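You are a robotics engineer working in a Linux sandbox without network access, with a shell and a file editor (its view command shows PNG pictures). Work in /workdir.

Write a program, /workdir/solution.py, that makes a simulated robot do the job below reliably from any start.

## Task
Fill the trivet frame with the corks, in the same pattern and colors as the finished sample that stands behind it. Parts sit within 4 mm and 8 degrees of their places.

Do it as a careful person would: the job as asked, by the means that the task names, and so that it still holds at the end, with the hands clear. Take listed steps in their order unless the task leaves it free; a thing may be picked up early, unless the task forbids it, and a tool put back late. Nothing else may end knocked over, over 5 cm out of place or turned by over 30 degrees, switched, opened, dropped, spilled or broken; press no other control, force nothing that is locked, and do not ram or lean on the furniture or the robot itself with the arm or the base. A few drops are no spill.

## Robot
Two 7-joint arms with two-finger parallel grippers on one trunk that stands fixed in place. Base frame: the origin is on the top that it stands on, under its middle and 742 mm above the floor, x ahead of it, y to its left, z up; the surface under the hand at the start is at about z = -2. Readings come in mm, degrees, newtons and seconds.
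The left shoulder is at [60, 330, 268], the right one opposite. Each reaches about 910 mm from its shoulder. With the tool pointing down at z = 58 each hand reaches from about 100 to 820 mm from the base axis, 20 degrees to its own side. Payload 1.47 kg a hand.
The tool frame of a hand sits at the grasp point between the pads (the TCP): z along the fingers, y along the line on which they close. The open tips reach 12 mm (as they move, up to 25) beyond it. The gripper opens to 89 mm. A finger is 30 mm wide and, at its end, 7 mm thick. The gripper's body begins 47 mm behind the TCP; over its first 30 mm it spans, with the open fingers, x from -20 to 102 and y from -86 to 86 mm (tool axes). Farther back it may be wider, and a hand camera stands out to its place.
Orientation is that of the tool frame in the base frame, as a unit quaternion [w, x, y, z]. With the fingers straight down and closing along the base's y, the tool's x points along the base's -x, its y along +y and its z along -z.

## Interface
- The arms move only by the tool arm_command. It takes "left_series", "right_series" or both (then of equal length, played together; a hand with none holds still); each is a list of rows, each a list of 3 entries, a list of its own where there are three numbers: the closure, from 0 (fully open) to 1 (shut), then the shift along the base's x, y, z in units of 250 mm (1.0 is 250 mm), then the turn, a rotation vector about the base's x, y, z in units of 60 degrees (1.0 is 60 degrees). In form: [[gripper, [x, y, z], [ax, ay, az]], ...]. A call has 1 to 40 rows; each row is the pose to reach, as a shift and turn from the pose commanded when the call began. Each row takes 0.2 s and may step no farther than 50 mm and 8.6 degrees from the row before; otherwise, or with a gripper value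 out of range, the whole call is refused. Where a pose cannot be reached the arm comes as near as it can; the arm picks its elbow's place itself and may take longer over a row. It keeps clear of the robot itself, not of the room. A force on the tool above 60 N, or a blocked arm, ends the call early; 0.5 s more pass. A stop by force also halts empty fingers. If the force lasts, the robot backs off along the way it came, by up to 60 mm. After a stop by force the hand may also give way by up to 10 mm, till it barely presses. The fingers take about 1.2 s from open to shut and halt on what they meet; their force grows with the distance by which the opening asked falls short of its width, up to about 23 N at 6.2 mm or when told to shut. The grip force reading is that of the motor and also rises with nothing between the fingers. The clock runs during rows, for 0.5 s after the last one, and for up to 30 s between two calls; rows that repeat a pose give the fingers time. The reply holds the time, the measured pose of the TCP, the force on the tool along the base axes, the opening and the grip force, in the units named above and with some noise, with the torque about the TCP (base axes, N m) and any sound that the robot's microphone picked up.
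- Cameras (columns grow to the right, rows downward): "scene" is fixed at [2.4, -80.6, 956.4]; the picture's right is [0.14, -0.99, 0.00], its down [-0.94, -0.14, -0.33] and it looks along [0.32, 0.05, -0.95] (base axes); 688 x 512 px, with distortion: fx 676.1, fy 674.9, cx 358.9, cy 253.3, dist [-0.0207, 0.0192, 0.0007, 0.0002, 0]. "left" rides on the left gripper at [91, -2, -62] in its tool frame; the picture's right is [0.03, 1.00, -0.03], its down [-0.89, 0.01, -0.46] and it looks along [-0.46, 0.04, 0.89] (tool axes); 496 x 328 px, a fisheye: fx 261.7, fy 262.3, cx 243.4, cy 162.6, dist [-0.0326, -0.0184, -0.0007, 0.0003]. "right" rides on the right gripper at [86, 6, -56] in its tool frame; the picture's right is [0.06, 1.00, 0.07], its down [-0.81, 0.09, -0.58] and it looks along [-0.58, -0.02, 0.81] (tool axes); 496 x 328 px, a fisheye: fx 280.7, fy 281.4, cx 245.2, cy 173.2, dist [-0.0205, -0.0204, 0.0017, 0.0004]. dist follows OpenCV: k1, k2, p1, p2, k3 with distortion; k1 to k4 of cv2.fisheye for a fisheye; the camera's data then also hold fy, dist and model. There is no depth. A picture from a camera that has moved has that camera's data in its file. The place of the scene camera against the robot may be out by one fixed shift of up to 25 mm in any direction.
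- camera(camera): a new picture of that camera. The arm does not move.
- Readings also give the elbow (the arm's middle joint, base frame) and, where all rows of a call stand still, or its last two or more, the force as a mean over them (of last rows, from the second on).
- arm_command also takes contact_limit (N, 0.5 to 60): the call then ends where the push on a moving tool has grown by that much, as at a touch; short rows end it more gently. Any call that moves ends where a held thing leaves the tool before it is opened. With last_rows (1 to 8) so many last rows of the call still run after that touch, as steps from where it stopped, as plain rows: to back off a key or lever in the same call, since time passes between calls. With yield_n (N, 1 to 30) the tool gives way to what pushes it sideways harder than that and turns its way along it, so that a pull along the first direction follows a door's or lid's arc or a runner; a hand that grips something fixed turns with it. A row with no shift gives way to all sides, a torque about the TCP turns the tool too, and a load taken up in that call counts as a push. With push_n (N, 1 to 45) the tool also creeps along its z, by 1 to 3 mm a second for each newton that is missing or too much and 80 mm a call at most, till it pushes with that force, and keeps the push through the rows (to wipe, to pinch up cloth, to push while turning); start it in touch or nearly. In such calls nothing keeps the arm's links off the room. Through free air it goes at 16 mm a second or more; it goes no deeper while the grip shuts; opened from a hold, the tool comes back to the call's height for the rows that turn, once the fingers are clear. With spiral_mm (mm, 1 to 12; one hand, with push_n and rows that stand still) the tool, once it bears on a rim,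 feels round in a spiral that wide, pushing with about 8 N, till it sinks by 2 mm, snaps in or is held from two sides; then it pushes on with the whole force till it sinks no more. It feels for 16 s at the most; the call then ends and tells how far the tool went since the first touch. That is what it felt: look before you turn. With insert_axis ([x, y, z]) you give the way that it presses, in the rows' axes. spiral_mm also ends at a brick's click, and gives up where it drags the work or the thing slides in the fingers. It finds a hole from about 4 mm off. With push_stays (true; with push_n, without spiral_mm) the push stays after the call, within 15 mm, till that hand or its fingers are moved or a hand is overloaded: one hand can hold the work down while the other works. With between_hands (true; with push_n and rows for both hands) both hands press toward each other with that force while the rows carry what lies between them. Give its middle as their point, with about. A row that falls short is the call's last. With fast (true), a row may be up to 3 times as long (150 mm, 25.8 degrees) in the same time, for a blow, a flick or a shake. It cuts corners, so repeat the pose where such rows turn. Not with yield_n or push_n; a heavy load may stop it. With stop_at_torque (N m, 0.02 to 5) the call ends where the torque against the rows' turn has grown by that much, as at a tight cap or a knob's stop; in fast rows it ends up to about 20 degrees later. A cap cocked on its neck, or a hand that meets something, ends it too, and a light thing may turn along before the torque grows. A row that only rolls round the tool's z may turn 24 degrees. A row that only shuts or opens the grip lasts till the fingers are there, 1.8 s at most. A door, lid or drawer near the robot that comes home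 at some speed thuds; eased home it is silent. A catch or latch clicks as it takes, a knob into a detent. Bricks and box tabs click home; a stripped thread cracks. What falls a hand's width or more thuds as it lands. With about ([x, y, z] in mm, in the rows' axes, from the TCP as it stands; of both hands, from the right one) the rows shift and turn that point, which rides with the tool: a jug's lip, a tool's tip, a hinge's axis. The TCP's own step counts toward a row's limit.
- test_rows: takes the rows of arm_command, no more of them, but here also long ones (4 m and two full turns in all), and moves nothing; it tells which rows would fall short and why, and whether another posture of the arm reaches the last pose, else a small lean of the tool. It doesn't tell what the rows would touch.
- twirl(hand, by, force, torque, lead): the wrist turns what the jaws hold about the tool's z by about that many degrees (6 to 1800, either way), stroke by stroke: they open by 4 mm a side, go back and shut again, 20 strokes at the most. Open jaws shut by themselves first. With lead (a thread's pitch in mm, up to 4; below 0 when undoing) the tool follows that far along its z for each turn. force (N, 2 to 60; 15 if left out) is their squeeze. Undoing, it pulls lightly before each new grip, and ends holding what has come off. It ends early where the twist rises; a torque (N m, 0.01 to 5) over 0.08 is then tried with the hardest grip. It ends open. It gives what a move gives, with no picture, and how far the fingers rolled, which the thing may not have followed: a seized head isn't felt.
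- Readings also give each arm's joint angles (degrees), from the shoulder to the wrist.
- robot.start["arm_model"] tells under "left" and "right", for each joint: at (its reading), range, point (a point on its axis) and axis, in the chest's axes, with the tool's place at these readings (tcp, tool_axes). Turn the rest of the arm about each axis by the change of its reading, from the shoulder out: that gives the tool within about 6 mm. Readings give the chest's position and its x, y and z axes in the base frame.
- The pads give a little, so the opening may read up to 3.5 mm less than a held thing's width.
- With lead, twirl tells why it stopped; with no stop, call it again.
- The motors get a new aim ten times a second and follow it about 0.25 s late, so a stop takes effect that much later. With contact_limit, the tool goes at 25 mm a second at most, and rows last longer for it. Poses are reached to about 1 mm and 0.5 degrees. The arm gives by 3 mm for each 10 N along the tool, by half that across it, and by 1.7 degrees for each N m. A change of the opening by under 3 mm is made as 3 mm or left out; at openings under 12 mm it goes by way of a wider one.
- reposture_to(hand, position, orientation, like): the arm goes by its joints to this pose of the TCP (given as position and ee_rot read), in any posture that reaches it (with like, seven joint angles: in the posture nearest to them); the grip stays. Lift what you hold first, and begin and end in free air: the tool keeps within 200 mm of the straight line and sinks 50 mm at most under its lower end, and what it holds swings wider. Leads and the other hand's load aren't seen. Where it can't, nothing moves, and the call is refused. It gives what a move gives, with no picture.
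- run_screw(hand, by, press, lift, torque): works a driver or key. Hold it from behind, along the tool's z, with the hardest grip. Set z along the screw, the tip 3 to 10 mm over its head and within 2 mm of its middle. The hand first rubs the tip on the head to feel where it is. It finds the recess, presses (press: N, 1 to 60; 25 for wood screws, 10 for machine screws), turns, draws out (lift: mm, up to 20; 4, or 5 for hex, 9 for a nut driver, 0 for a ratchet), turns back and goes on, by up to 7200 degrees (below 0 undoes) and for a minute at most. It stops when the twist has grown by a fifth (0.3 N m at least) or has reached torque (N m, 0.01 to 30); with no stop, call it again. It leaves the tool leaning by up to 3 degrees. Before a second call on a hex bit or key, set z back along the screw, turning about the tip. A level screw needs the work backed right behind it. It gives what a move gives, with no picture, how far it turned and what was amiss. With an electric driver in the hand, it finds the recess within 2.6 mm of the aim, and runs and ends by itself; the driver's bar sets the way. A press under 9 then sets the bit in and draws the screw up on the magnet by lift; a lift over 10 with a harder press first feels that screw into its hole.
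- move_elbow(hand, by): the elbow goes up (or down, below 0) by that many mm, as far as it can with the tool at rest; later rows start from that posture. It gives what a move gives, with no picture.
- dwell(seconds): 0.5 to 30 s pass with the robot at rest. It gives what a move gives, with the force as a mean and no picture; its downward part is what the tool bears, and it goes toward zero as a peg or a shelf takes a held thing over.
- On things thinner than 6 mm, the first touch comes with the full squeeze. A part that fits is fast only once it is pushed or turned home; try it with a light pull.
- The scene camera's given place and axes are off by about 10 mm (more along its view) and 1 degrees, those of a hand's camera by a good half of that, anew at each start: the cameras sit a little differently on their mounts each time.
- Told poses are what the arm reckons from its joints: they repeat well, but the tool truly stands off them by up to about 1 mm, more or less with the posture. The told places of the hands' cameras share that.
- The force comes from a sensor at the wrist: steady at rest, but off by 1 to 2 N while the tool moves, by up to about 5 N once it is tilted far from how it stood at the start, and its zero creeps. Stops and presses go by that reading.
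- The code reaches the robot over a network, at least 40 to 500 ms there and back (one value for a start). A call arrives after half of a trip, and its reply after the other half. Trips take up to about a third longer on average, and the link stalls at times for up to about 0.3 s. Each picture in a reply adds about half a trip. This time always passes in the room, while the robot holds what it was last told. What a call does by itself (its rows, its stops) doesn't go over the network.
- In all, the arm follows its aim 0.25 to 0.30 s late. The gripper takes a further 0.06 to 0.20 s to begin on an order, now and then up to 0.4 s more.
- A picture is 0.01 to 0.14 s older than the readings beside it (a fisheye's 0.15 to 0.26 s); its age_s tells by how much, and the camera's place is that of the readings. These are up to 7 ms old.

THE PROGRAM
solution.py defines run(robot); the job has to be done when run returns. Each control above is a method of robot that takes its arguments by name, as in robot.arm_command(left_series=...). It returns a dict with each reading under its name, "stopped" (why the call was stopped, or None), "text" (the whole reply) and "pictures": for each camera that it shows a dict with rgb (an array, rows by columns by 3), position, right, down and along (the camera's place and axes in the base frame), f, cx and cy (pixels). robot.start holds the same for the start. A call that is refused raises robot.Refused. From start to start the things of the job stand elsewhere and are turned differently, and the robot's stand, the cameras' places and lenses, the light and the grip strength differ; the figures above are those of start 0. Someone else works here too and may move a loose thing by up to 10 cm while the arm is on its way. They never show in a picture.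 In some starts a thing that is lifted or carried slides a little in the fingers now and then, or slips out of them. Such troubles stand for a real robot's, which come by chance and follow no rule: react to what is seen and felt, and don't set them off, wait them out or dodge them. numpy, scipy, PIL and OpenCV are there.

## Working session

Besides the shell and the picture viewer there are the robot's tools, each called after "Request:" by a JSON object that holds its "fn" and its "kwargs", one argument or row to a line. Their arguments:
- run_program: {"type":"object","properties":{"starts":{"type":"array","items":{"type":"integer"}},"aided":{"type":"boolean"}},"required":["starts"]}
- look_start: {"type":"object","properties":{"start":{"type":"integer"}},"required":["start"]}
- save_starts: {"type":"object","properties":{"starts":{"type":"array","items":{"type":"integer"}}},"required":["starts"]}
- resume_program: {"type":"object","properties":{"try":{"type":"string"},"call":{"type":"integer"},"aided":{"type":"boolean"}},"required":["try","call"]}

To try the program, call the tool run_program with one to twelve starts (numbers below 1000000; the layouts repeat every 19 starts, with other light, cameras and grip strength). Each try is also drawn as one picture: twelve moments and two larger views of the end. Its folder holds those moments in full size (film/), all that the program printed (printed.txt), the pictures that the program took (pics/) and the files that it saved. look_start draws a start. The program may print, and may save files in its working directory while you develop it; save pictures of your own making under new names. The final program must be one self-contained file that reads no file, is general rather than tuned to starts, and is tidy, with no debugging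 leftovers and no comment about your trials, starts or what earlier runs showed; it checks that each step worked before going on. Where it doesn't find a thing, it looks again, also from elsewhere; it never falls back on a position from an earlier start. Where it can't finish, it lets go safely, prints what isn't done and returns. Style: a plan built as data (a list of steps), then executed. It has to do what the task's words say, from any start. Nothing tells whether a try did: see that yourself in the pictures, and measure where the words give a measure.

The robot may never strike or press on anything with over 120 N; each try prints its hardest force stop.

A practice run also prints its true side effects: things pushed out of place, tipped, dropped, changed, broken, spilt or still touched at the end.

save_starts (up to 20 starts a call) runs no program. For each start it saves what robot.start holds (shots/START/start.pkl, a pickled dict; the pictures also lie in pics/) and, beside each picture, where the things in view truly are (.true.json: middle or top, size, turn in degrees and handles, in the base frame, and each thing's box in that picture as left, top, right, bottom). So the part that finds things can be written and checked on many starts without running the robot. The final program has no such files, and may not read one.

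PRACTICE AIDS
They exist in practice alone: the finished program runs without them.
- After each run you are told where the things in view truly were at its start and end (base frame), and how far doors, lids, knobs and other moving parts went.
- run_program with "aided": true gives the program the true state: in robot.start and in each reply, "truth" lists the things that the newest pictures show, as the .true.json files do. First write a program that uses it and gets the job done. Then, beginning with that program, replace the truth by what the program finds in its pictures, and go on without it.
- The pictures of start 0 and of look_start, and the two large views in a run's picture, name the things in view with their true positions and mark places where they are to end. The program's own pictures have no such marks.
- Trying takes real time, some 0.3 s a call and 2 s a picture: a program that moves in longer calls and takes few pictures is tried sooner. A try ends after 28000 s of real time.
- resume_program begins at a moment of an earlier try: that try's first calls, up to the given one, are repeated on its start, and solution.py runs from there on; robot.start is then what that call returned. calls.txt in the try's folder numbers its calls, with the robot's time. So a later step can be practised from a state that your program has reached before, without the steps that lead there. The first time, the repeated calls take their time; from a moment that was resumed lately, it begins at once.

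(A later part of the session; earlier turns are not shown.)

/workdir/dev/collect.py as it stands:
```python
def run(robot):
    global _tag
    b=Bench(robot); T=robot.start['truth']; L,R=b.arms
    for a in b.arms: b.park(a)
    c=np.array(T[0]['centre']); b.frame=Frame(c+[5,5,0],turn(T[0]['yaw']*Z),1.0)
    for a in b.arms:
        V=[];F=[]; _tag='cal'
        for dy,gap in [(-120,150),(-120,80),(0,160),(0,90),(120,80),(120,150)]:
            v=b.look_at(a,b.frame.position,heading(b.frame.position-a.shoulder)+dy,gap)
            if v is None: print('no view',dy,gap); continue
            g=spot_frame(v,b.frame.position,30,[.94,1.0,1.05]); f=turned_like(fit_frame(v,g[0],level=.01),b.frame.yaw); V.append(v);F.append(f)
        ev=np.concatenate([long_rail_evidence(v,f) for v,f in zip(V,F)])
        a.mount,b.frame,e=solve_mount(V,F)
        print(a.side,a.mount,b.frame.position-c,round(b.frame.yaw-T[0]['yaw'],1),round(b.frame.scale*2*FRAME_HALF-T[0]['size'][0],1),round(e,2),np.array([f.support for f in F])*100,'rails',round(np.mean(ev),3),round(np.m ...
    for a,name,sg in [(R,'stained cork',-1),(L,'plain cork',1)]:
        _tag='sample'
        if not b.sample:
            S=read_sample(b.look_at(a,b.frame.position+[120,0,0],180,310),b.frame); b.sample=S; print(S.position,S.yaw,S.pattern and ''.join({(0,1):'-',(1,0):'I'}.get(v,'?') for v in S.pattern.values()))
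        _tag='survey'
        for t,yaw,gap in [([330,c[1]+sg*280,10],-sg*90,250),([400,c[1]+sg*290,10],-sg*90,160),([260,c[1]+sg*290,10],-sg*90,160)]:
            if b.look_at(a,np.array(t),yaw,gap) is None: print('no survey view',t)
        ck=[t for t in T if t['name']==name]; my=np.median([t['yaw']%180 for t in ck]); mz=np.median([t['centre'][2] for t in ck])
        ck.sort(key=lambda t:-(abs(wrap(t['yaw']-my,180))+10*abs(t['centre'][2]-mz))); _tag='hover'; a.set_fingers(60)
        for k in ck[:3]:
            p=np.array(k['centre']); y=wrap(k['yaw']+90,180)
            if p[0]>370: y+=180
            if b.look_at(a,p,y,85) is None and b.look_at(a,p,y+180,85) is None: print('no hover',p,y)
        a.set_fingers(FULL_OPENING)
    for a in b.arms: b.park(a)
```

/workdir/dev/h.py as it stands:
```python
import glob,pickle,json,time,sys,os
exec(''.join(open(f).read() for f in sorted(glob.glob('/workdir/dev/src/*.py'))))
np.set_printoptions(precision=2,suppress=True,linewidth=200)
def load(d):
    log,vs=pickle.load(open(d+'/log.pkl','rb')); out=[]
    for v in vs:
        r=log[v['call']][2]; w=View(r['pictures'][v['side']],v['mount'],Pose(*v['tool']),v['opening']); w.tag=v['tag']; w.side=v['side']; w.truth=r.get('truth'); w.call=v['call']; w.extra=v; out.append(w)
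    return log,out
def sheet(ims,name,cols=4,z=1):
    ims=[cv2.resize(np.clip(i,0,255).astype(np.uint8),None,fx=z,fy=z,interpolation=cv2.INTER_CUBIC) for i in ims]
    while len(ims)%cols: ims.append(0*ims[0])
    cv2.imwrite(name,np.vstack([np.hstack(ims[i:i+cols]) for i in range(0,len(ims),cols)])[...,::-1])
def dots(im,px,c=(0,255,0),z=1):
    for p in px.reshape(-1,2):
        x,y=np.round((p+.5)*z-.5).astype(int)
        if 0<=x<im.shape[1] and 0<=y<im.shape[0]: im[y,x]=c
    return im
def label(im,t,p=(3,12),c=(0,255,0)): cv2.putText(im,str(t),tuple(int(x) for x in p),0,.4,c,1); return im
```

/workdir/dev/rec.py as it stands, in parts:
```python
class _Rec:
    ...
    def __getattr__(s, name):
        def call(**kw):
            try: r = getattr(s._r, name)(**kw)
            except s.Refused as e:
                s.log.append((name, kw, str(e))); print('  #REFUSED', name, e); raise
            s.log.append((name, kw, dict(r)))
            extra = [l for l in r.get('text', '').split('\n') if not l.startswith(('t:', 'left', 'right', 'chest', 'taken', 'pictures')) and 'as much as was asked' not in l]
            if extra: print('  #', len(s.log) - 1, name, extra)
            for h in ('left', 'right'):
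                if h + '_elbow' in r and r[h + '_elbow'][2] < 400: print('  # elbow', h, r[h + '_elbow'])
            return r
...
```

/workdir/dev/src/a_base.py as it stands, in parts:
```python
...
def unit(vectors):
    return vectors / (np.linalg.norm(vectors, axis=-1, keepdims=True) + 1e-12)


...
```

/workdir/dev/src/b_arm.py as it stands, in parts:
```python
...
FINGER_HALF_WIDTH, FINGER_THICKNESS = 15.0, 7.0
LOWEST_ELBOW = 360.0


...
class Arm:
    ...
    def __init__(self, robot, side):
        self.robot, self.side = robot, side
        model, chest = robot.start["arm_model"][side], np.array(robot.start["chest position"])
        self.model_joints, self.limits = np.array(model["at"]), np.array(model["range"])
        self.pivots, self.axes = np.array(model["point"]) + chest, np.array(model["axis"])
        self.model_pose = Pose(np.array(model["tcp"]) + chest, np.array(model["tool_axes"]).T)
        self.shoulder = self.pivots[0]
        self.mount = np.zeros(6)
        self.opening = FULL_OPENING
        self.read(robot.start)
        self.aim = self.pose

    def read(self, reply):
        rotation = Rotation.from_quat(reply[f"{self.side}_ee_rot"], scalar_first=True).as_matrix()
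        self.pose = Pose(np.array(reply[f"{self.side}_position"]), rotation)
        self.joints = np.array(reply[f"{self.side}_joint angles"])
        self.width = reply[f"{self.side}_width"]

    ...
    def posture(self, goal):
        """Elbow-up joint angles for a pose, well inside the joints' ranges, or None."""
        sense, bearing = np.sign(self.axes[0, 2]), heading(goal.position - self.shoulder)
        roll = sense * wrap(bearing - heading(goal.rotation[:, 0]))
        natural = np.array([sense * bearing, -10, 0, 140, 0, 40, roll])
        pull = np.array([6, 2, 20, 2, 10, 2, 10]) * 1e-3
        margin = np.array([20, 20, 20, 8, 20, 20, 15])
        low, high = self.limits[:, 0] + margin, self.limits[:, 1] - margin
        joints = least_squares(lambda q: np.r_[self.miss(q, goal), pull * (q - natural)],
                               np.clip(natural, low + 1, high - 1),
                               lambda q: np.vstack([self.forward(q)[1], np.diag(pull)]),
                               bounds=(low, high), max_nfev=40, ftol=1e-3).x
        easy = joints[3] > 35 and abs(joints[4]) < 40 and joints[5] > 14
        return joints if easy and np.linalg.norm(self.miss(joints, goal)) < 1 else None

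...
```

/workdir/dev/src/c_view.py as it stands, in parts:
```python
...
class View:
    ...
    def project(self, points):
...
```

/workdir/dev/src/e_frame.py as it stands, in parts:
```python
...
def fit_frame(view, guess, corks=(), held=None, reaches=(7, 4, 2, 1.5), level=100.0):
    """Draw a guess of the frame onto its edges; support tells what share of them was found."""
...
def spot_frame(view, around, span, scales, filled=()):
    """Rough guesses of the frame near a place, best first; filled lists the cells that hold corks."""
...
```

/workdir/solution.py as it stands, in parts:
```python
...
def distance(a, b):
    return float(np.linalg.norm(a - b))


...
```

```bash
cd /workdir && cat > /tmp/t.py <<'E'
exec(open('/workdir/dev/h.py').read())
l,V=load('runs/008_start1'); ims=[V[-1].rgb]
l,V=load('runs/008_start8'); ims+=[V[3].rgb,V[4].rgb]
l,V=load('runs/008_start3'); ims+=[v.rgb for v in V if v.side=='left' and v.tag!='cal'][:3]
sheet(ims,'/tmp/a.png',3)
for i in (49,50,51,52,53,54,55):
    n,kw,r=l[i]; print(i,n,{k:np.round(v,2).tolist() if k!='hand' and k!='camera' else v for k,v in kw.items() if 'series' not in k}); print('   ',r.get('left_position'),r.get('left_joint angles'),r.get('left_elbow'),r.get('stopped'))
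E
python /tmp/t.py
```

```text
49 reposture_to {'hand': 'left', 'position': [330.0, 251.0, 260.0], 'orientation': [0.0, 0.71, -0.71, 0.0], 'like': [16.33, -39.35, 0.0, 145.54, -0.0, 73.81, -73.66]}
    [329.9, 250.6, 260.0] [16.3, -39.4, 0.2, 145.6, -0.1, 73.7, -73.3] [-80.1, 371.0, 527.9] None
50 camera {'camera': 'left'}
    None None None None
51 reposture_to {'hand': 'left', 'position': [400.0, 261.0, 170.0], 'orientation': [0.0, 0.71, -0.71, 0.0], 'like': [11.49, -19.63, 0.0, 146.74, -0.0, 52.89, -78.5]}
    [400.1, 261.2, 170.0] [12.2, -19.6, -0.7, 146.7, -0.5, 53.0, -78.0] [13.0, 341.1, 561.8] None
52 camera {'camera': 'left'}
    None None None None
53 reposture_to {'hand': 'left', 'position': [260.0, 261.0, 170.0], 'orientation': [0.0, 0.71, -0.71, 0.0], 'like': [19.06, -55.03, 0.0, 167.98, -0.0, 67.05, -70.93]}
    [274.0, 260.3, 173.3] [15.3, -51.2, 3.5, 165.8, 2.0, 65.1, -73.4] [-129.0, 379.1, 492.2] stopped (left hand): the arm was blocked (forearm on something outside); the commanded pose is now the measured one
54 arm_command {}
    [274.1, 260.2, 173.3] [15.4, -51.2, 3.4, 165.8, 2.0, 65.1, -73.3] [-129.0, 379.1, 492.2] None
55 reposture_to {'hand': 'left', 'position': [175.44, 224.36, 96.87], 'orientation': [-0.13, 0.98, 0.12, -0.11], 'like': [42.63, -36.47, -0.17, 170.07, -0.11, 66.4, 56.57]}
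    [175.3, 224.5, 96.6] [41.0, -36.7, 1.5, 170.2, 0.9, 66.4, 55.6] [-41.0, 415.9, 534.0] None
```

View /tmp/a.png

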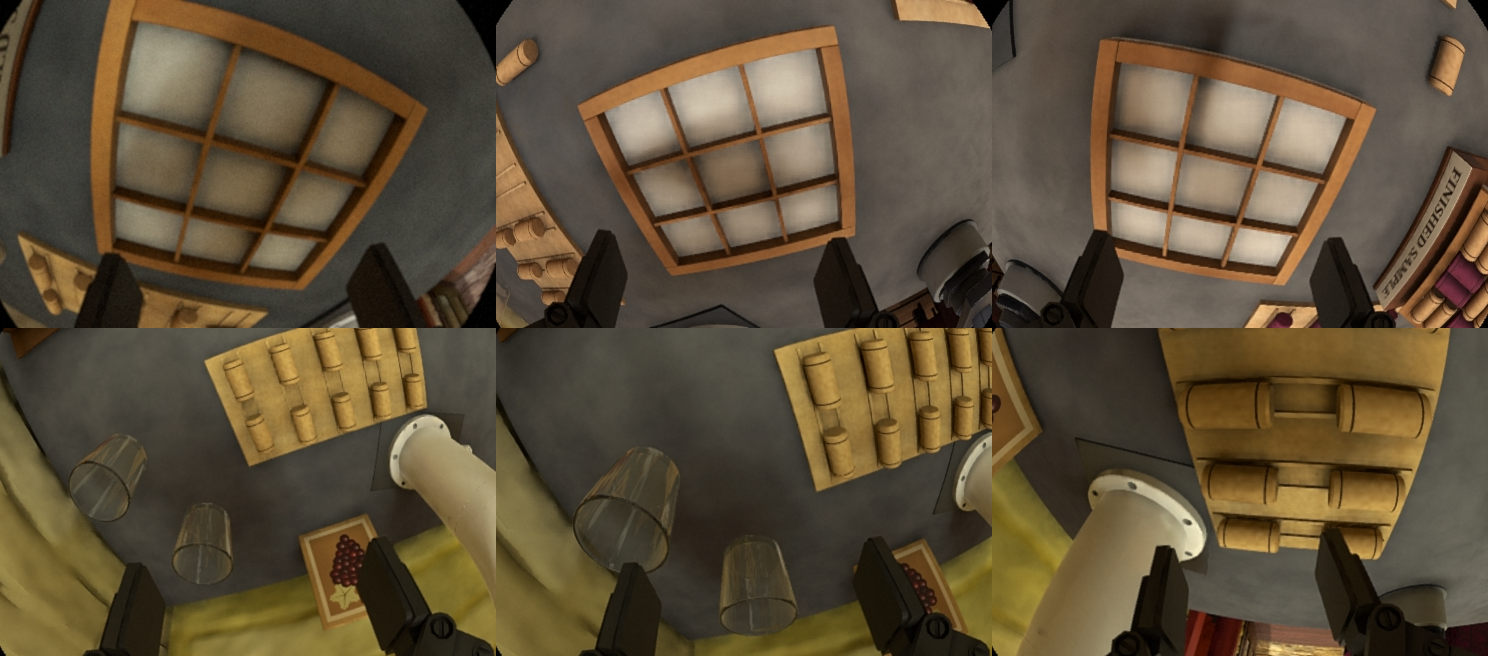

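View /workdir/runs/008_start3/film.png

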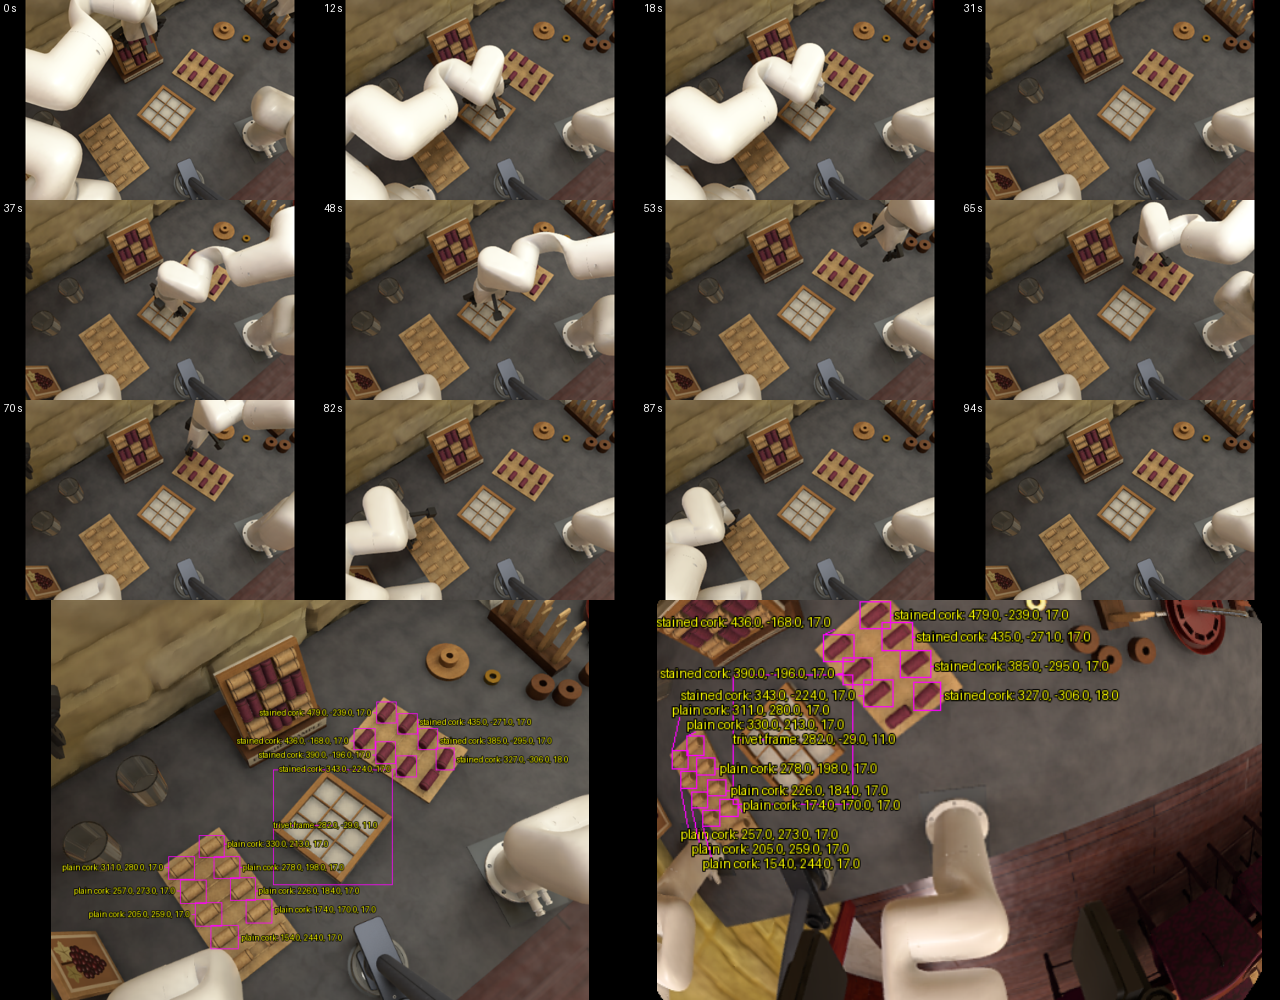

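```bash
cd /workdir && cat >> dev/h.py <<'E'
def unproject(v,px,z):
    p=v.picture; K=np.array([[p['f'],0,p['cx']],[0,p['fy'],p['cy']],[0,0,1]]); px=np.array(px,float).reshape(-1,1,2)
    u=(cv2.fisheye.undistortPoints(px,K,np.array(p['dist'])) if p.get('model')=='fisheye' else cv2.undistortPoints(px,K,np.array(p['dist'])))[:,0]
    r=np.c_[u,np.ones(len(u))]@v.camera.rotation.T
    return v.camera.position+r*((z-v.camera.position[2])/r[:,2:])
E
cat > /tmp/t.py <<'E'
exec(open('/workdir/dev/h.py').read())
l,V=load('runs/008_start3'); v=[v for v in V if v.side=='left' and v.tag!='cal'][0]
print(unproject(v,[(175,312),(300,282),(425,252)],0))
for d in sorted(glob.glob('runs/00[78]_*')):
    l,V=load(d); T=l[0][2]['truth']; c=np.array(T[0]['centre']); out=[]
    t=time.time()
    for v in V:
        if v.tag!='cal': continue
        g=spot_frame(v,c+[5,5,0],30,np.arange(.84,1.17,.04)); f=[fit_frame(v,k,level=.01) for k in g]
        out.append('%.2f/%.2f/%.2f'%(g[0].support,g[0].scale,f[0].support))
    print(d,*out,round(time.time()-t,1))
E
python /tmp/t.py
```

```text
[[ 568.44  827.71    0.  ]
 [ 240.15  707.11    0.  ]
 [-101.28  698.06    0.  ]]
runs/007_start13 0.89/0.96/0.94 0.81/0.96/0.95 0.87/0.96/0.89 0.79/0.96/0.97 0.73/0.92/0.97 0.87/0.96/0.88 0.79/0.96/0.95 0.75/0.96/0.95 0.79/0.96/0.95 0.70/0.96/0.87 0.77/0.96/0.86 0.86/0.96/0.93 10.3
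runs/007_start16 0.89/0.96/0.96 0.85/0.96/0.93 0.88/0.96/0.80 0.83/0.96/0.93 0.85/0.96/0.78 0.90/0.96/0.93 0.91/0.96/0.96 0.87/0.92/0.94 0.91/0.96/0.98 0.85/0.92/0.96 0.85/0.92/0.96 0.90/0.96/0.96 10.5
runs/007_start4 0.89/0.96/0.96 0.85/0.92/0.95 0.90/0.96/0.97 0.84/0.92/0.96 0.85/0.92/0.90 0.91/0.96/0.94 0.73/1.00/0.99 0.68/1.00/0.93 0.73/1.00/0.97 0.71/1.00/0.96 0.63/1.00/0.91 0.70/1.00/0.99 10.2
runs/008_start0 0.89/0.96/0.99 0.82/0.96/0.97 0.90/0.96/0.98 0.84/0.96/0.97 0.83/0.92/0.92 0.90/0.96/0.94 0.74/1.04/0.99 0.69/1.04/0.96 0.78/1.00/0.99 0.70/1.04/0.91 0.70/1.04/0.88 0.84/1.00/0.98 10.3
runs/008_start1 0.90/0.96/0.99 0.87/0.92/0.97 0.89/0.96/0.95 0.84/0.92/0.97 0.85/0.92/0.83 0.90/0.96/0.96 0.88/1.08/0.93 0.69/1.12/0.92 7.0
runs/008_start10 0.87/1.00/0.99 0.78/0.96/0.95 0.86/1.00/0.99 0.77/0.96/0.97 0.76/0.96/0.88 0.89/1.00/0.96 0.85/1.00/0.97 0.79/1.00/0.93 0.86/1.00/0.94 0.81/1.00/0.93 0.74/1.00/0.91 0.86/1.00/0.95 10.3
runs/008_start2 0.87/0.96/0.98 0.81/0.92/0.95 0.89/0.96/0.99 0.84/0.92/0.94 0.87/0.92/0.94 0.90/0.96/0.96 0.89/1.00/0.97 0.83/1.00/0.94 0.88/1.00/0.98 0.84/1.00/0.93 0.81/1.00/0.93 0.87/1.00/0.99 10.7
runs/008_start3 0.81/1.00/0.98 0.76/1.00/0.88 0.88/1.00/0.97 0.85/1.00/0.97 0.82/1.00/0.91 0.89/1.00/0.96 0.91/1.00/0.96 0.84/0.96/0.97 0.91/1.00/0.94 0.86/0.96/0.94 0.85/0.96/0.92 0.90/1.00/0.99 10.2
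runs/008_start5 0.83/1.00/0.99 0.73/1.00/0.97 0.87/1.00/0.98 0.79/1.00/0.94 0.77/1.00/0.96 0.90/1.00/0.88 0.81/1.00/0.93 0.73/0.96/0.95 0.88/1.00/0.98 0.83/1.00/0.95 0.78/0.96/0.91 0.84/1.00/0.98 9.8
runs/008_start6 0.91/0.96/0.98 0.84/0.96/0.95 0.91/0.96/0.97 0.85/0.96/0.98 0.84/0.92/0.95 0.90/0.96/0.85 0.90/0.92/0.92 0.84/0.88/0.88 0.90/0.92/0.99 0.85/0.92/0.91 0.84/0.88/0.92 0.90/0.92/0.94 9.8
runs/008_start7 0.89/0.96/0.98 0.81/0.92/0.95 0.87/0.96/0.98 0.77/0.96/0.95 0.85/0.92/0.90 0.91/0.96/0.94 0.79/0.96/0.95 0.72/0.96/0.91 0.84/1.00/0.99 0.81/0.96/0.98 0.74/0.96/0.89 0.83/0.96/0.97 9.6
runs/008_start8 0.89/0.88/0.98 0.86/0.84/0.98 0.88/0.88/0.97 0.86/0.84/0.85 0.86/0.84/0.95 0.89/0.88/0.88 0.79/0.92/0.95 0.75/0.88/0.92 0.87/0.92/0.95 0.81/0.92/0.92 0.77/0.92/0.93 0.82/0.92/0.97 9.8
runs/008_start9 0.84/0.92/0.98 0.77/0.92/0.94 0.87/0.92/0.88 0.83/0.88/0.95 0.86/0.88/0.93 0.89/0.92/0.97 0.91/0.96/0.95 0.83/0.96/0.89 0.90/0.96/0.96 0.84/0.96/0.92 0.83/0.96/0.90 0.90/0.96/0.95 10.0
```

```bash
cd /workdir && ls runs/008_start3/film runs/008_start3/pics | head -60; cat > /tmp/t.py <<'E'
exec(open('/workdir/dev/h.py').read())
l,V=load('runs/008_start3')
P=l[0][2]['pictures']
ims=[cv2.resize(P['scene']['rgb'],(496,328)),P['left']['rgb'],P['right']['rgb']]
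best=sorted(V,key=lambda v:-unit(np.array([-180,440,490])-v.camera.position)@v.camera.rotation[:,2])[:3]
for v in best: print(v.call,v.project(np.array([[-180,440,490.]])))
sheet(ims+[v.rgb for v in best],'/tmp/a.png',3)
print(l[53][2]['text'][-600:])
E
python /tmp/t.py
```

```text
runs/008_start3/film:
00_0s.png
01_12s.png
02_18s.png
03_31s.png
04_37s.png
05_48s.png
06_53s.png
07_65s.png
08_70s.png
09_82s.png
10_87s.png
11_94s.png

runs/008_start3/pics:
000_left.json
000_left.png
000_right.json
000_right.png
000_scene.json
000_scene.png
008_left.json
008_left.png
010_left.json
010_left.png
013_left.json
013_left.png
015_left.json
015_left.png
018_left.json
018_left.png
020_left.json
020_left.png
026_right.json
026_right.png
028_right.json
028_right.png
031_right.json
031_right.png
034_right.json
034_right.png
036_right.json
036_right.png
039_right.json
039_right.png
041_right.json
041_right.png
043_right.json
043_right.png
046_right.json
046_right.png
048_right.json
048_right.png
052_right.json
052_right.png
055_right.json
055_right.png
057_right.json
057_right.png
063_left.json
10 [[350.49 503.29]]
56 [[ 40.53 473.73]]
12 [[353.73 524.66]]
, -329.7, 519.7]
right_ee_rot: [0.0, 1.0, -0.002, -0.001]
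right_contact_force: [-0.3, -0.1, 0.1]
right_ft_torque: [0.02, -0.04, 0.0]
right_width: 88.7
right_gripper_force: 0.0
right_joint angles: [0.2, -28.2, -0.1, 93.1, 0.0, 115.3, 0.3]
right_elbow: [-32.0, -330.0, 550.9]
the left forearm leant on something, up to 74 N
chest position: [0.0, 0.1, 268.0]
chest axes: [[1.0, 0.0, 0.0], [0.0, 1.0, 0.0], [0.0, 0.0, 1.0]]
hardest press of base, trunk or arm so far: 72 N
stops so far: 1
stopped (left hand): the arm was blocked (forearm on something outside); the commanded pose is now the measured one
```

View /tmp/a.png

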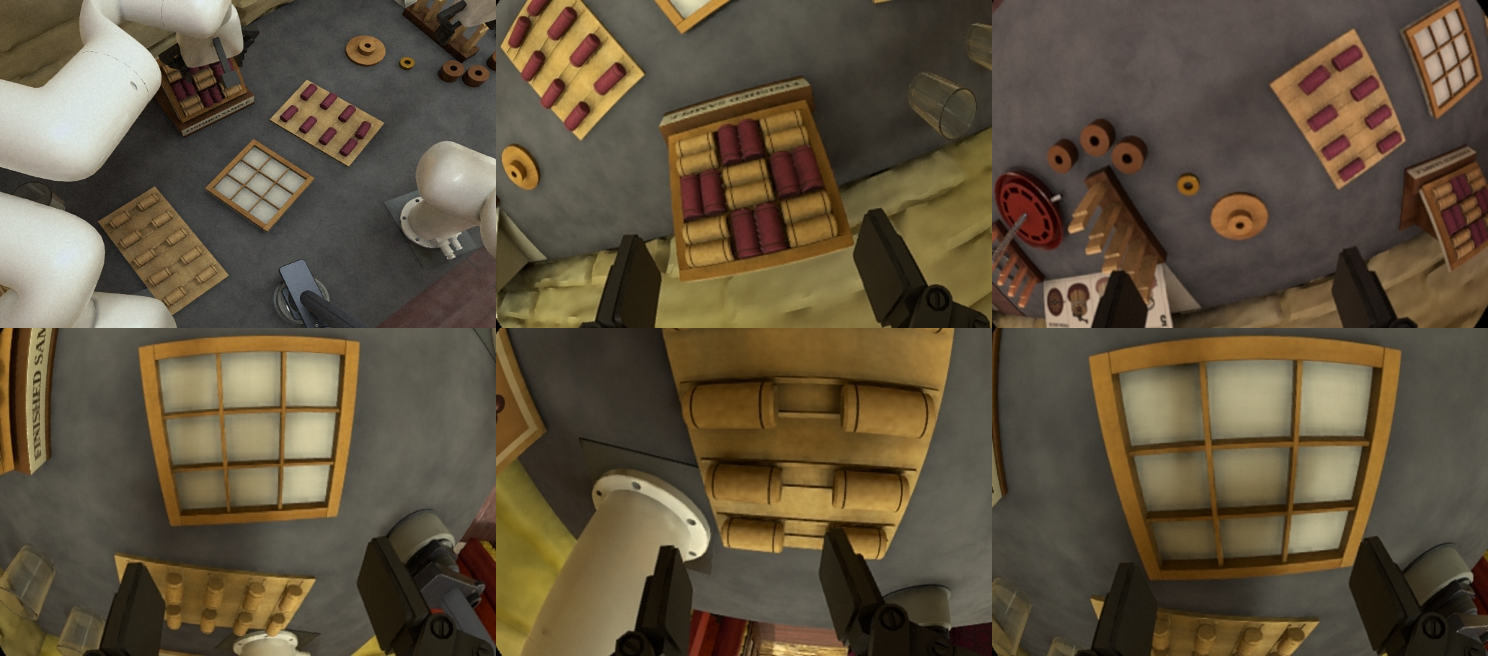

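```bash
cd /workdir && python - <<'E'
import re
p='dev/src/b_arm.py'; s=open(p).read()
s=s.replace("LOWEST_ELBOW = 360.0","LOWEST_ELBOW = 360.0\nFARTHEST_BACK = -45.0  # of the upper arm: no camera shows what stands behind the robot")
s=s.replace("""        self.pivots, self.axes =""","""        self.limits[1, 0] = FARTHEST_BACK
        self.pivots, self.axes =""")
s=s.replace("margin = np.array([20, 20, 20, 8, 20, 20, 15])","margin = np.array([20, 7, 20, 8, 20, 20, 15])")
open(p,'w').write(s)
p='dev/collect.py'; s=open(p).read()
s=s.replace("[.94,1.0,1.05]","np.arange(.84,1.17,.04)")
s=s.replace("for k in ck[:3]:","near=min(ck,key=lambda t:distance(np.array(t['centre']),a.shoulder))\n        for k in ck[:3]+[near]:")
open(p,'w').write(s)
p='dev/rec.py'; s=open(p).read()
s=s.replace("'taken', 'pictures')","'taken', 'pictures', 'hardest', 'stops so')")
open(p,'w').write(s)
E
cat dev/src/*.py dev/collect.py dev/rec.py > solution.py
```

```text
(no output)
```

Request:
{"fn": "run_program", "kwargs": {
  "starts": [1,11,12,14,15,17,18],
  "aided": true
}}

```text
start 1: the program ran to its end; ended at 131 s after 73 calls; force stops 0; side effects: none; picture: runs/009_start1/film.png
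truly, at the start (base frame, mm): trivet frame middle [351.0, 196.0, 5.0], turned -77.0 degrees; plain cork middle [475.0, 401.0, 12.0], turned 98.0 degrees; plain cork middle [464.0, 482.0, 12.0], turned 98.0 degrees; stained cork middle [482.0, -100.0, 12.0], turned 113.0 degrees; stained cork middle [450.0, -24.0, 12.0], turned 113.0 degrees; plain cork middle [420.0, 391.0, 12.0], turned 95.0 degrees; plain cork middle [409.0, 474.0, 12.0], turned 98.0 degrees; stained cork middle [440.0, -126.0, 15.0], turned -134.0 degrees; stained cork middle [394.0, -27.0, 15.0], turned -160.0 degrees; plain cork middle [365.0, 387.0, 12.0], turned 98.0 degrees; plain cork middle [356.0, 455.0, 12.0], turned 99.0 degrees; stained cork middle [388.0, -140.0, 12.0], turned 113.0 degrees; stained cork middle [356.0, -65.0, 12.0], turned 113.0 degrees; plain cork middle [310.0, 380.0, 12.0], turned -83.0 degrees; plain cork middle [297.0, 470.0, 12.0], turned 95.0 degrees; stained cork middle [341.0, -160.0, 12.0], turned 113.0 degrees
truly, at the end (base frame, mm): trivet frame middle [351.0, 196.0, 5.0], turned -77.0 degrees; plain cork middle [475.0, 401.0, 12.0], turned 98.0 degrees; plain cork middle [464.0, 482.0, 12.0], turned 98.0 degrees; stained cork middle [482.0, -100.0, 12.0], turned 113.0 degrees; stained cork middle [450.0, -24.0, 12.0], turned 113.0 degrees; plain cork middle [420.0, 391.0, 12.0], turned 95.0 degrees; plain cork middle [409.0, 474.0, 12.0], turned 98.0 degrees; stained cork middle [440.0, -126.0, 15.0], turned -134.0 degrees; stained cork middle [394.0, -27.0, 15.0], turned -160.0 degrees; plain cork middle [365.0, 387.0, 12.0], turned 98.0 degrees; plain cork middle [356.0, 455.0, 12.0], turned 99.0 degrees; stained cork middle [388.0, -140.0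, 12.0], turned 113.0 degrees; stained cork middle [356.0, -65.0, 12.0], turned 113.0 degrees; plain cork middle [310.0, 380.0, 12.0], turned -83.0 degrees; plain cork middle [297.0, 470.0, 12.0], turned 95.0 degrees; stained cork middle [341.0, -160.0, 12.0], turned 113.0 degrees

start 11: the program ran to its end; ended at 105 s after 69 calls; force stops 0; side effects: none; picture: runs/009_start11/film.png
truly, at the start (base frame, mm): trivet frame middle [327.0, -58.0, 7.0], turned -80.0 degrees; plain cork middle [522.0, 187.0, 15.0], turned 84.0 degrees; plain cork middle [529.0, 257.0, 15.0], turned 84.0 degrees; stained cork middle [446.0, -320.0, 15.0], turned 75.0 degrees; stained cork middle [465.0, -245.0, 15.0], turned 75.0 degrees; plain cork middle [476.0, 196.0, 18.0], turned 111.0 degrees; plain cork middle [480.0, 262.0, 15.0], turned 84.0 degrees; stained cork middle [429.0, -295.0, 15.0], turned -104.0 degrees; stained cork middle [415.0, -232.0, 15.0], turned 75.0 degrees; plain cork middle [424.0, 196.0, 15.0], turned 84.0 degrees; plain cork middle [431.0, 267.0, 15.0], turned 84.0 degrees; stained cork middle [350.0, -279.0, 18.0], turned 167.0 degrees; stained cork middle [365.0, -224.0, 15.0], turned 76.0 degrees; plain cork middle [375.0, 201.0, 15.0], turned 84.0 degrees; plain cork middle [382.0, 272.0, 15.0], turned 84.0 degrees; stained cork middle [297.0, -282.0, 15.0], turned 75.0 degrees
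truly, at the end (base frame, mm): trivet frame middle [327.0, -58.0, 7.0], turned -80.0 degrees; plain cork middle [522.0, 187.0, 15.0], turned 84.0 degrees; plain cork middle [529.0, 257.0, 15.0], turned 84.0 degrees; stained cork middle [446.0, -320.0, 15.0], turned 75.0 degrees; stained cork middle [465.0, -245.0, 15.0], turned 75.0 degrees; plain cork middle [476.0, 196.0, 18.0], turned 111.0 degrees; plain cork middle [480.0, 262.0, 15.0], turned 84.0 degrees; stained cork middle [429.0, -295.0, 15.0], turned -104.0 degrees; stained cork middle [415.0, -232.0, 15.0], turned 75.0 degrees; plain cork middle [424.0, 196.0, 15.0], turned 84.0 degrees; plain cork middle [431.0, 267.0, 15.0], turned 84.0 degrees; stained cork middle [350.0, -279.0, 18.0], turned 167.0 degrees; stained cork middle [365.0, -224.0, 15.0], turned 76.0 degrees; plain cork middle [375.0, 201.0, 15.0], turned 84.0 degrees; plain cork middle [382.0, 272.0, 15.0], turned 84.0 degrees; stained cork middle [297.0, -282.0, 15.0], turned 75.0 degrees

start 12: the program ran to its end; ended at 151 s after 73 calls; force stops 0; side effects: none; picture: runs/009_start12/film.png
truly, at the start (base frame, mm): trivet frame middle [312.0, 150.0, 9.0], turned -67.0 degrees; plain cork middle [498.0, 338.0, 16.0], turned 98.0 degrees; plain cork middle [486.0, 417.0, 16.0], turned 98.0 degrees; stained cork middle [357.0, -138.0, 16.0], turned 87.0 degrees; stained cork middle [362.0, -51.0, 16.0], turned -93.0 degrees; plain cork middle [446.0, 337.0, 16.0], turned 98.0 degrees; plain cork middle [435.0, 410.0, 16.0], turned 98.0 degrees; stained cork middle [302.0, -135.0, 16.0], turned 87.0 degrees; stained cork middle [296.0, -41.0, 19.0], turned 77.0 degrees; plain cork middle [395.0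, 323.0, 16.0], turned 97.0 degrees; plain cork middle [384.0, 403.0, 16.0], turned 98.0 degrees; stained cork middle [247.0, -132.0, 16.0], turned 87.0 degrees; stained cork middle [251.0, -53.0, 16.0], turned 87.0 degrees; plain cork middle [344.0, 316.0, 16.0], turned 98.0 degrees; plain cork middle [332.0, 395.0, 16.0], turned 98.0 degrees; stained cork middle [192.0, -129.0, 16.0], turned 87.0 degrees
truly, at the end (base frame, mm): trivet frame middle [235.0, 114.0, 9.0], turned -69.0 degrees; plain cork middle [498.0, 338.0, 16.0], turned 98.0 degrees; plain cork middle [486.0, 417.0, 16.0], turned 98.0 degrees; stained cork middle [357.0, -138.0, 16.0], turned 87.0 degrees; stained cork middle [362.0, -51.0, 16.0], turned -93.0 degrees; plain cork middle [446.0, 337.0, 16.0], turned 98.0 degrees; plain cork middle [435.0, 410.0, 16.0], turned 98.0 degrees; stained cork middle [302.0, -135.0, 16.0], turned 87.0 degrees; stained cork middle [296.0, -41.0, 19.0], turned 77.0 degrees; plain cork middle [395.0, 323.0, 16.0], turned 97.0 degrees; plain cork middle [384.0, 403.0, 16.0], turned 98.0 degrees; stained cork middle [247.0, -132.0, 16.0], turned 87.0 degrees; stained cork middle [251.0, -53.0, 16.0], turned 87.0 degrees; plain cork middle [344.0, 316.0, 16.0], turned 98.0 degrees; plain cork middle [332.0, 395.0, 16.0], turned 98.0 degrees; stained cork middle [192.0, -129.0, 16.0], turned 87.0 degrees

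start 14: the program ran to its end; ended at 125 s after 68 calls; force stops 0; side effects: none; picture: runs/009_start14/film.png
truly, at the start (base frame, mm): trivet frame middle [299.0, 56.0, 2.0], turned -63.0 degrees; plain cork middle [501.0, 273.0, 10.0], turned 77.0 degrees; plain cork middle [518.0, 345.0, 10.0], turned 77.0 degrees; stained cork middle [417.0, -228.0, 9.0], turned 83.0 degrees; stained cork middle [426.0, -150.0, 9.0], turned 83.0 degrees; plain cork middle [449.0, 291.0, 10.0], turned -101.0 degrees; plain cork middle [466.0, 363.0, 10.0], turned 78.0 degrees; stained cork middle [365.0, -222.0, 9.0], turned 83.0 degrees; stained cork middle [374.0, -144.0, 9.0], turned 83.0 degrees; plain cork middle [394.0, 298.0, 10.0], turned -105.0 degrees; plain cork middle [411.0, 370.0, 10.0], turned 79.0 degrees; stained cork middle [319.0, -204.0, 11.0], turned 105.0 degrees; stained cork middle [318.0, -133.0, 11.0], turned -75.0 degrees; plain cork middle [341.0, 311.0, 10.0], turned 77.0 degrees; plain cork middle [358.0, 383.0, 10.0], turned -101.0 degrees; stained cork middle [262.0, -189.0, 11.0], turned 160.0 degrees
truly, at the end (base frame, mm): trivet frame middle [299.0, 56.0, 2.0], turned -63.0 degrees; plain cork middle [501.0, 273.0, 10.0], turned 77.0 degrees; plain cork middle [518.0, 345.0, 10.0], turned 77.0 degrees; stained cork middle [417.0, -228.0, 9.0], turned 83.0 degrees; stained cork middle [426.0, -150.0, 9.0], turned 83.0 degrees; plain cork middle [449.0, 291.0, 10.0], turned -101.0 degrees; plain cork middle [466.0, 363.0, 10.0], turned 78.0 degrees; stained cork middle [365.0, -222.0, 9.0], turned 83.0 degrees; stained cork middle [374.0, -144.0, 9.0], turned 83.0 degrees; plain cork middle [394.0,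 298.0, 10.0], turned -105.0 degrees; plain cork middle [411.0, 370.0, 10.0], turned 79.0 degrees; stained cork middle [319.0, -204.0, 11.0], turned 105.0 degrees; stained cork middle [318.0, -133.0, 11.0], turned -75.0 degrees; plain cork middle [341.0, 311.0, 10.0], turned 77.0 degrees; plain cork middle [358.0, 383.0, 10.0], turned -101.0 degrees; stained cork middle [262.0, -189.0, 11.0], turned 160.0 degrees

start 15: the program ran to its end; ended at 115 s after 69 calls; force stops 0; side effects: none; picture: runs/009_start15/film.png
truly, at the start (base frame, mm): trivet frame middle [316.0, -84.0, 5.0], turned -96.0 degrees; plain cork middle [427.0, 77.0, 11.0], turned 93.0 degrees; plain cork middle [423.0, 150.0, 11.0], turned 93.0 degrees; stained cork middle [319.0, -374.0, 12.0], turned 60.0 degrees; stained cork middle [356.0, -309.0, 12.0], turned 60.0 degrees; plain cork middle [374.0, 74.0, 11.0], turned 93.0 degrees; plain cork middle [371.0, 147.0, 11.0], turned 93.0 degrees; stained cork middle [272.0, -346.0, 12.0], turned 60.0 degrees; stained cork middle [308.0, -282.0, 12.0], turned -121.0 degrees; plain cork middle [322.0, 71.0, 11.0], turned 93.0 degrees; plain cork middle [319.0, 145.0, 11.0], turned 93.0 degrees; stained cork middle [224.0, -319.0, 12.0], turned 60.0 degrees; stained cork middle [261.0, -255.0, 12.0], turned 60.0 degrees; plain cork middle [281.0, 59.0, 14.0], turned 84.0 degrees; plain cork middle [266.0, 138.0, 11.0], turned 94.0 degrees; stained cork middle [176.0, -292.0, 12.0], turned 60.0 degrees
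truly, at the end (base frame, mm): trivet frame middle [316.0, -84.0, 5.0], turned -96.0 degrees; plain cork middle [427.0, 77.0, 11.0], turned 93.0 degrees; plain cork middle [423.0, 150.0, 11.0], turned 93.0 degrees; stained cork middle [319.0, -374.0, 12.0], turned 60.0 degrees; stained cork middle [356.0, -309.0, 12.0], turned 60.0 degrees; plain cork middle [374.0, 74.0, 11.0], turned 93.0 degrees; plain cork middle [371.0, 147.0, 11.0], turned 93.0 degrees; stained cork middle [272.0, -346.0, 12.0], turned 60.0 degrees; stained cork middle [308.0, -282.0, 12.0], turned -121.0 degrees; plain cork middle [322.0, 71.0, 11.0], turned 93.0 degrees; plain cork middle [319.0, 145.0, 11.0], turned 93.0 degrees; stained cork middle [224.0, -319.0, 12.0], turned 60.0 degrees; stained cork middle [261.0, -255.0, 12.0], turned 60.0 degrees; plain cork middle [281.0, 59.0, 14.0], turned 84.0 degrees; plain cork middle [266.0, 138.0, 11.0], turned 94.0 degrees; stained cork middle [176.0, -292.0, 12.0], turned 60.0 degrees

start 17: the program ran to its end; ended at 117 s after 69 calls; force stops 0; side effects: none; picture: runs/009_start17/film.png
truly, at the start (base frame, mm): trivet frame middle [279.0, 251.0, 8.0], turned -75.0 degrees; plain cork middle [339.0, 479.0, 18.0], turned 37.0 degrees; plain cork middle [337.0, 536.0, 15.0], turned 94.0 degrees; stained cork middle [415.0, -29.0, 14.0], turned 96.0 degrees; stained cork middle [407.0, 47.0, 14.0], turned 96.0 degrees; plain cork middle [289.0, 466.0, 15.0], turned 93.0 degrees; plain cork middle [284.0, 533.0, 15.0], turned 94.0 degrees; stained cork middle [363.0, -35.0, 14.0], turned 96.0 degrees; stained cork middle [356.0, 42.0, 14.0], turned 96.0 degrees; plain cork middle [237.0, 456.0, 15.0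], turned 94.0 degrees; plain cork middle [232.0, 529.0, 15.0], turned 94.0 degrees; stained cork middle [312.0, -40.0, 14.0], turned -86.0 degrees; stained cork middle [304.0, 37.0, 14.0], turned 96.0 degrees; plain cork middle [184.0, 452.0, 15.0], turned 94.0 degrees; plain cork middle [179.0, 526.0, 15.0], turned 94.0 degrees; stained cork middle [261.0, -45.0, 14.0], turned 96.0 degrees
truly, at the end (base frame, mm): trivet frame middle [279.0, 251.0, 8.0], turned -75.0 degrees; plain cork middle [339.0, 479.0, 18.0], turned 37.0 degrees; plain cork middle [337.0, 536.0, 15.0], turned 94.0 degrees; stained cork middle [415.0, -29.0, 14.0], turned 96.0 degrees; stained cork middle [407.0, 47.0, 14.0], turned 96.0 degrees; plain cork middle [289.0, 466.0, 15.0], turned 93.0 degrees; plain cork middle [284.0, 533.0, 15.0], turned 94.0 degrees; stained cork middle [363.0, -35.0, 14.0], turned 96.0 degrees; stained cork middle [356.0, 42.0, 14.0], turned 96.0 degrees; plain cork middle [237.0, 456.0, 15.0], turned 94.0 degrees; plain cork middle [232.0, 529.0, 15.0], turned 94.0 degrees; stained cork middle [312.0, -40.0, 14.0], turned -86.0 degrees; stained cork middle [304.0, 37.0, 14.0], turned 96.0 degrees; plain cork middle [184.0, 452.0, 15.0], turned 94.0 degrees; plain cork middle [179.0, 526.0, 15.0], turned 94.0 degrees; stained cork middle [261.0, -45.0, 14.0], turned 96.0 degrees

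start 18: the program ran to its end; ended at 123 s after 69 calls; force stops 0; side effects: none; picture: runs/009_start18/film.png
truly, at the start (base frame, mm): trivet frame middle [267.0, 220.0, 6.0], turned -79.0 degrees; plain cork middle [407.0, 462.0, 12.0], turned 99.0 degrees; plain cork middle [398.0, 520.0, 12.0], turned 99.0 degrees; stained cork middle [352.0, -86.0, 13.0], turned 87.0 degrees; stained cork middle [357.0, -4.0, 13.0], turned 87.0 degrees; plain cork middle [357.0, 445.0, 12.0], turned 100.0 degrees; plain cork middle [344.0, 523.0, 12.0], turned 99.0 degrees; stained cork middle [297.0, -93.0, 13.0], turned 87.0 degrees; stained cork middle [303.0, 0.0, 13.0], turned 87.0 degrees; plain cork middle [303.0, 449.0, 12.0], turned 100.0 degrees; plain cork middle [292.0, 514.0, 12.0], turned 99.0 degrees; stained cork middle [244.0, -79.0, 13.0], turned 87.0 degrees; stained cork middle [249.0, 3.0, 13.0], turned 87.0 degrees; plain cork middle [251.0, 436.0, 12.0], turned 99.0 degrees; plain cork middle [230.0, 502.0, 15.0], turned -85.0 degrees; stained cork middle [190.0, -76.0, 13.0], turned -94.0 degrees
truly, at the end (base frame, mm): trivet frame middle [267.0, 220.0, 6.0], turned -79.0 degrees; plain cork middle [407.0, 462.0, 12.0], turned 99.0 degrees; plain cork middle [398.0, 520.0, 12.0], turned 99.0 degrees; stained cork middle [352.0, -86.0, 13.0], turned 87.0 degrees; stained cork middle [357.0, -4.0, 13.0], turned 87.0 degrees; plain cork middle [357.0, 445.0, 12.0], turned 100.0 degrees; plain cork middle [344.0, 523.0, 12.0], turned 99.0 degrees; stained cork middle [297.0, -93.0, 13.0], turned 87.0 degrees; stained cork middle [303.0, 0.0, 13.0], turned 87.0 degrees; plain cork middle [303.0, 449.0, 12.0], turned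 100.0 degrees; plain cork middle [292.0, 514.0, 12.0], turned 99.0 degrees; stained cork middle [244.0, -79.0, 13.0], turned 87.0 degrees; stained cork middle [249.0, 3.0, 13.0], turned 87.0 degrees; plain cork middle [251.0, 436.0, 12.0], turned 99.0 degrees; plain cork middle [230.0, 502.0, 15.0], turned -85.0 degrees; stained cork middle [190.0, -76.0, 13.0], turned -94.0 degrees
```

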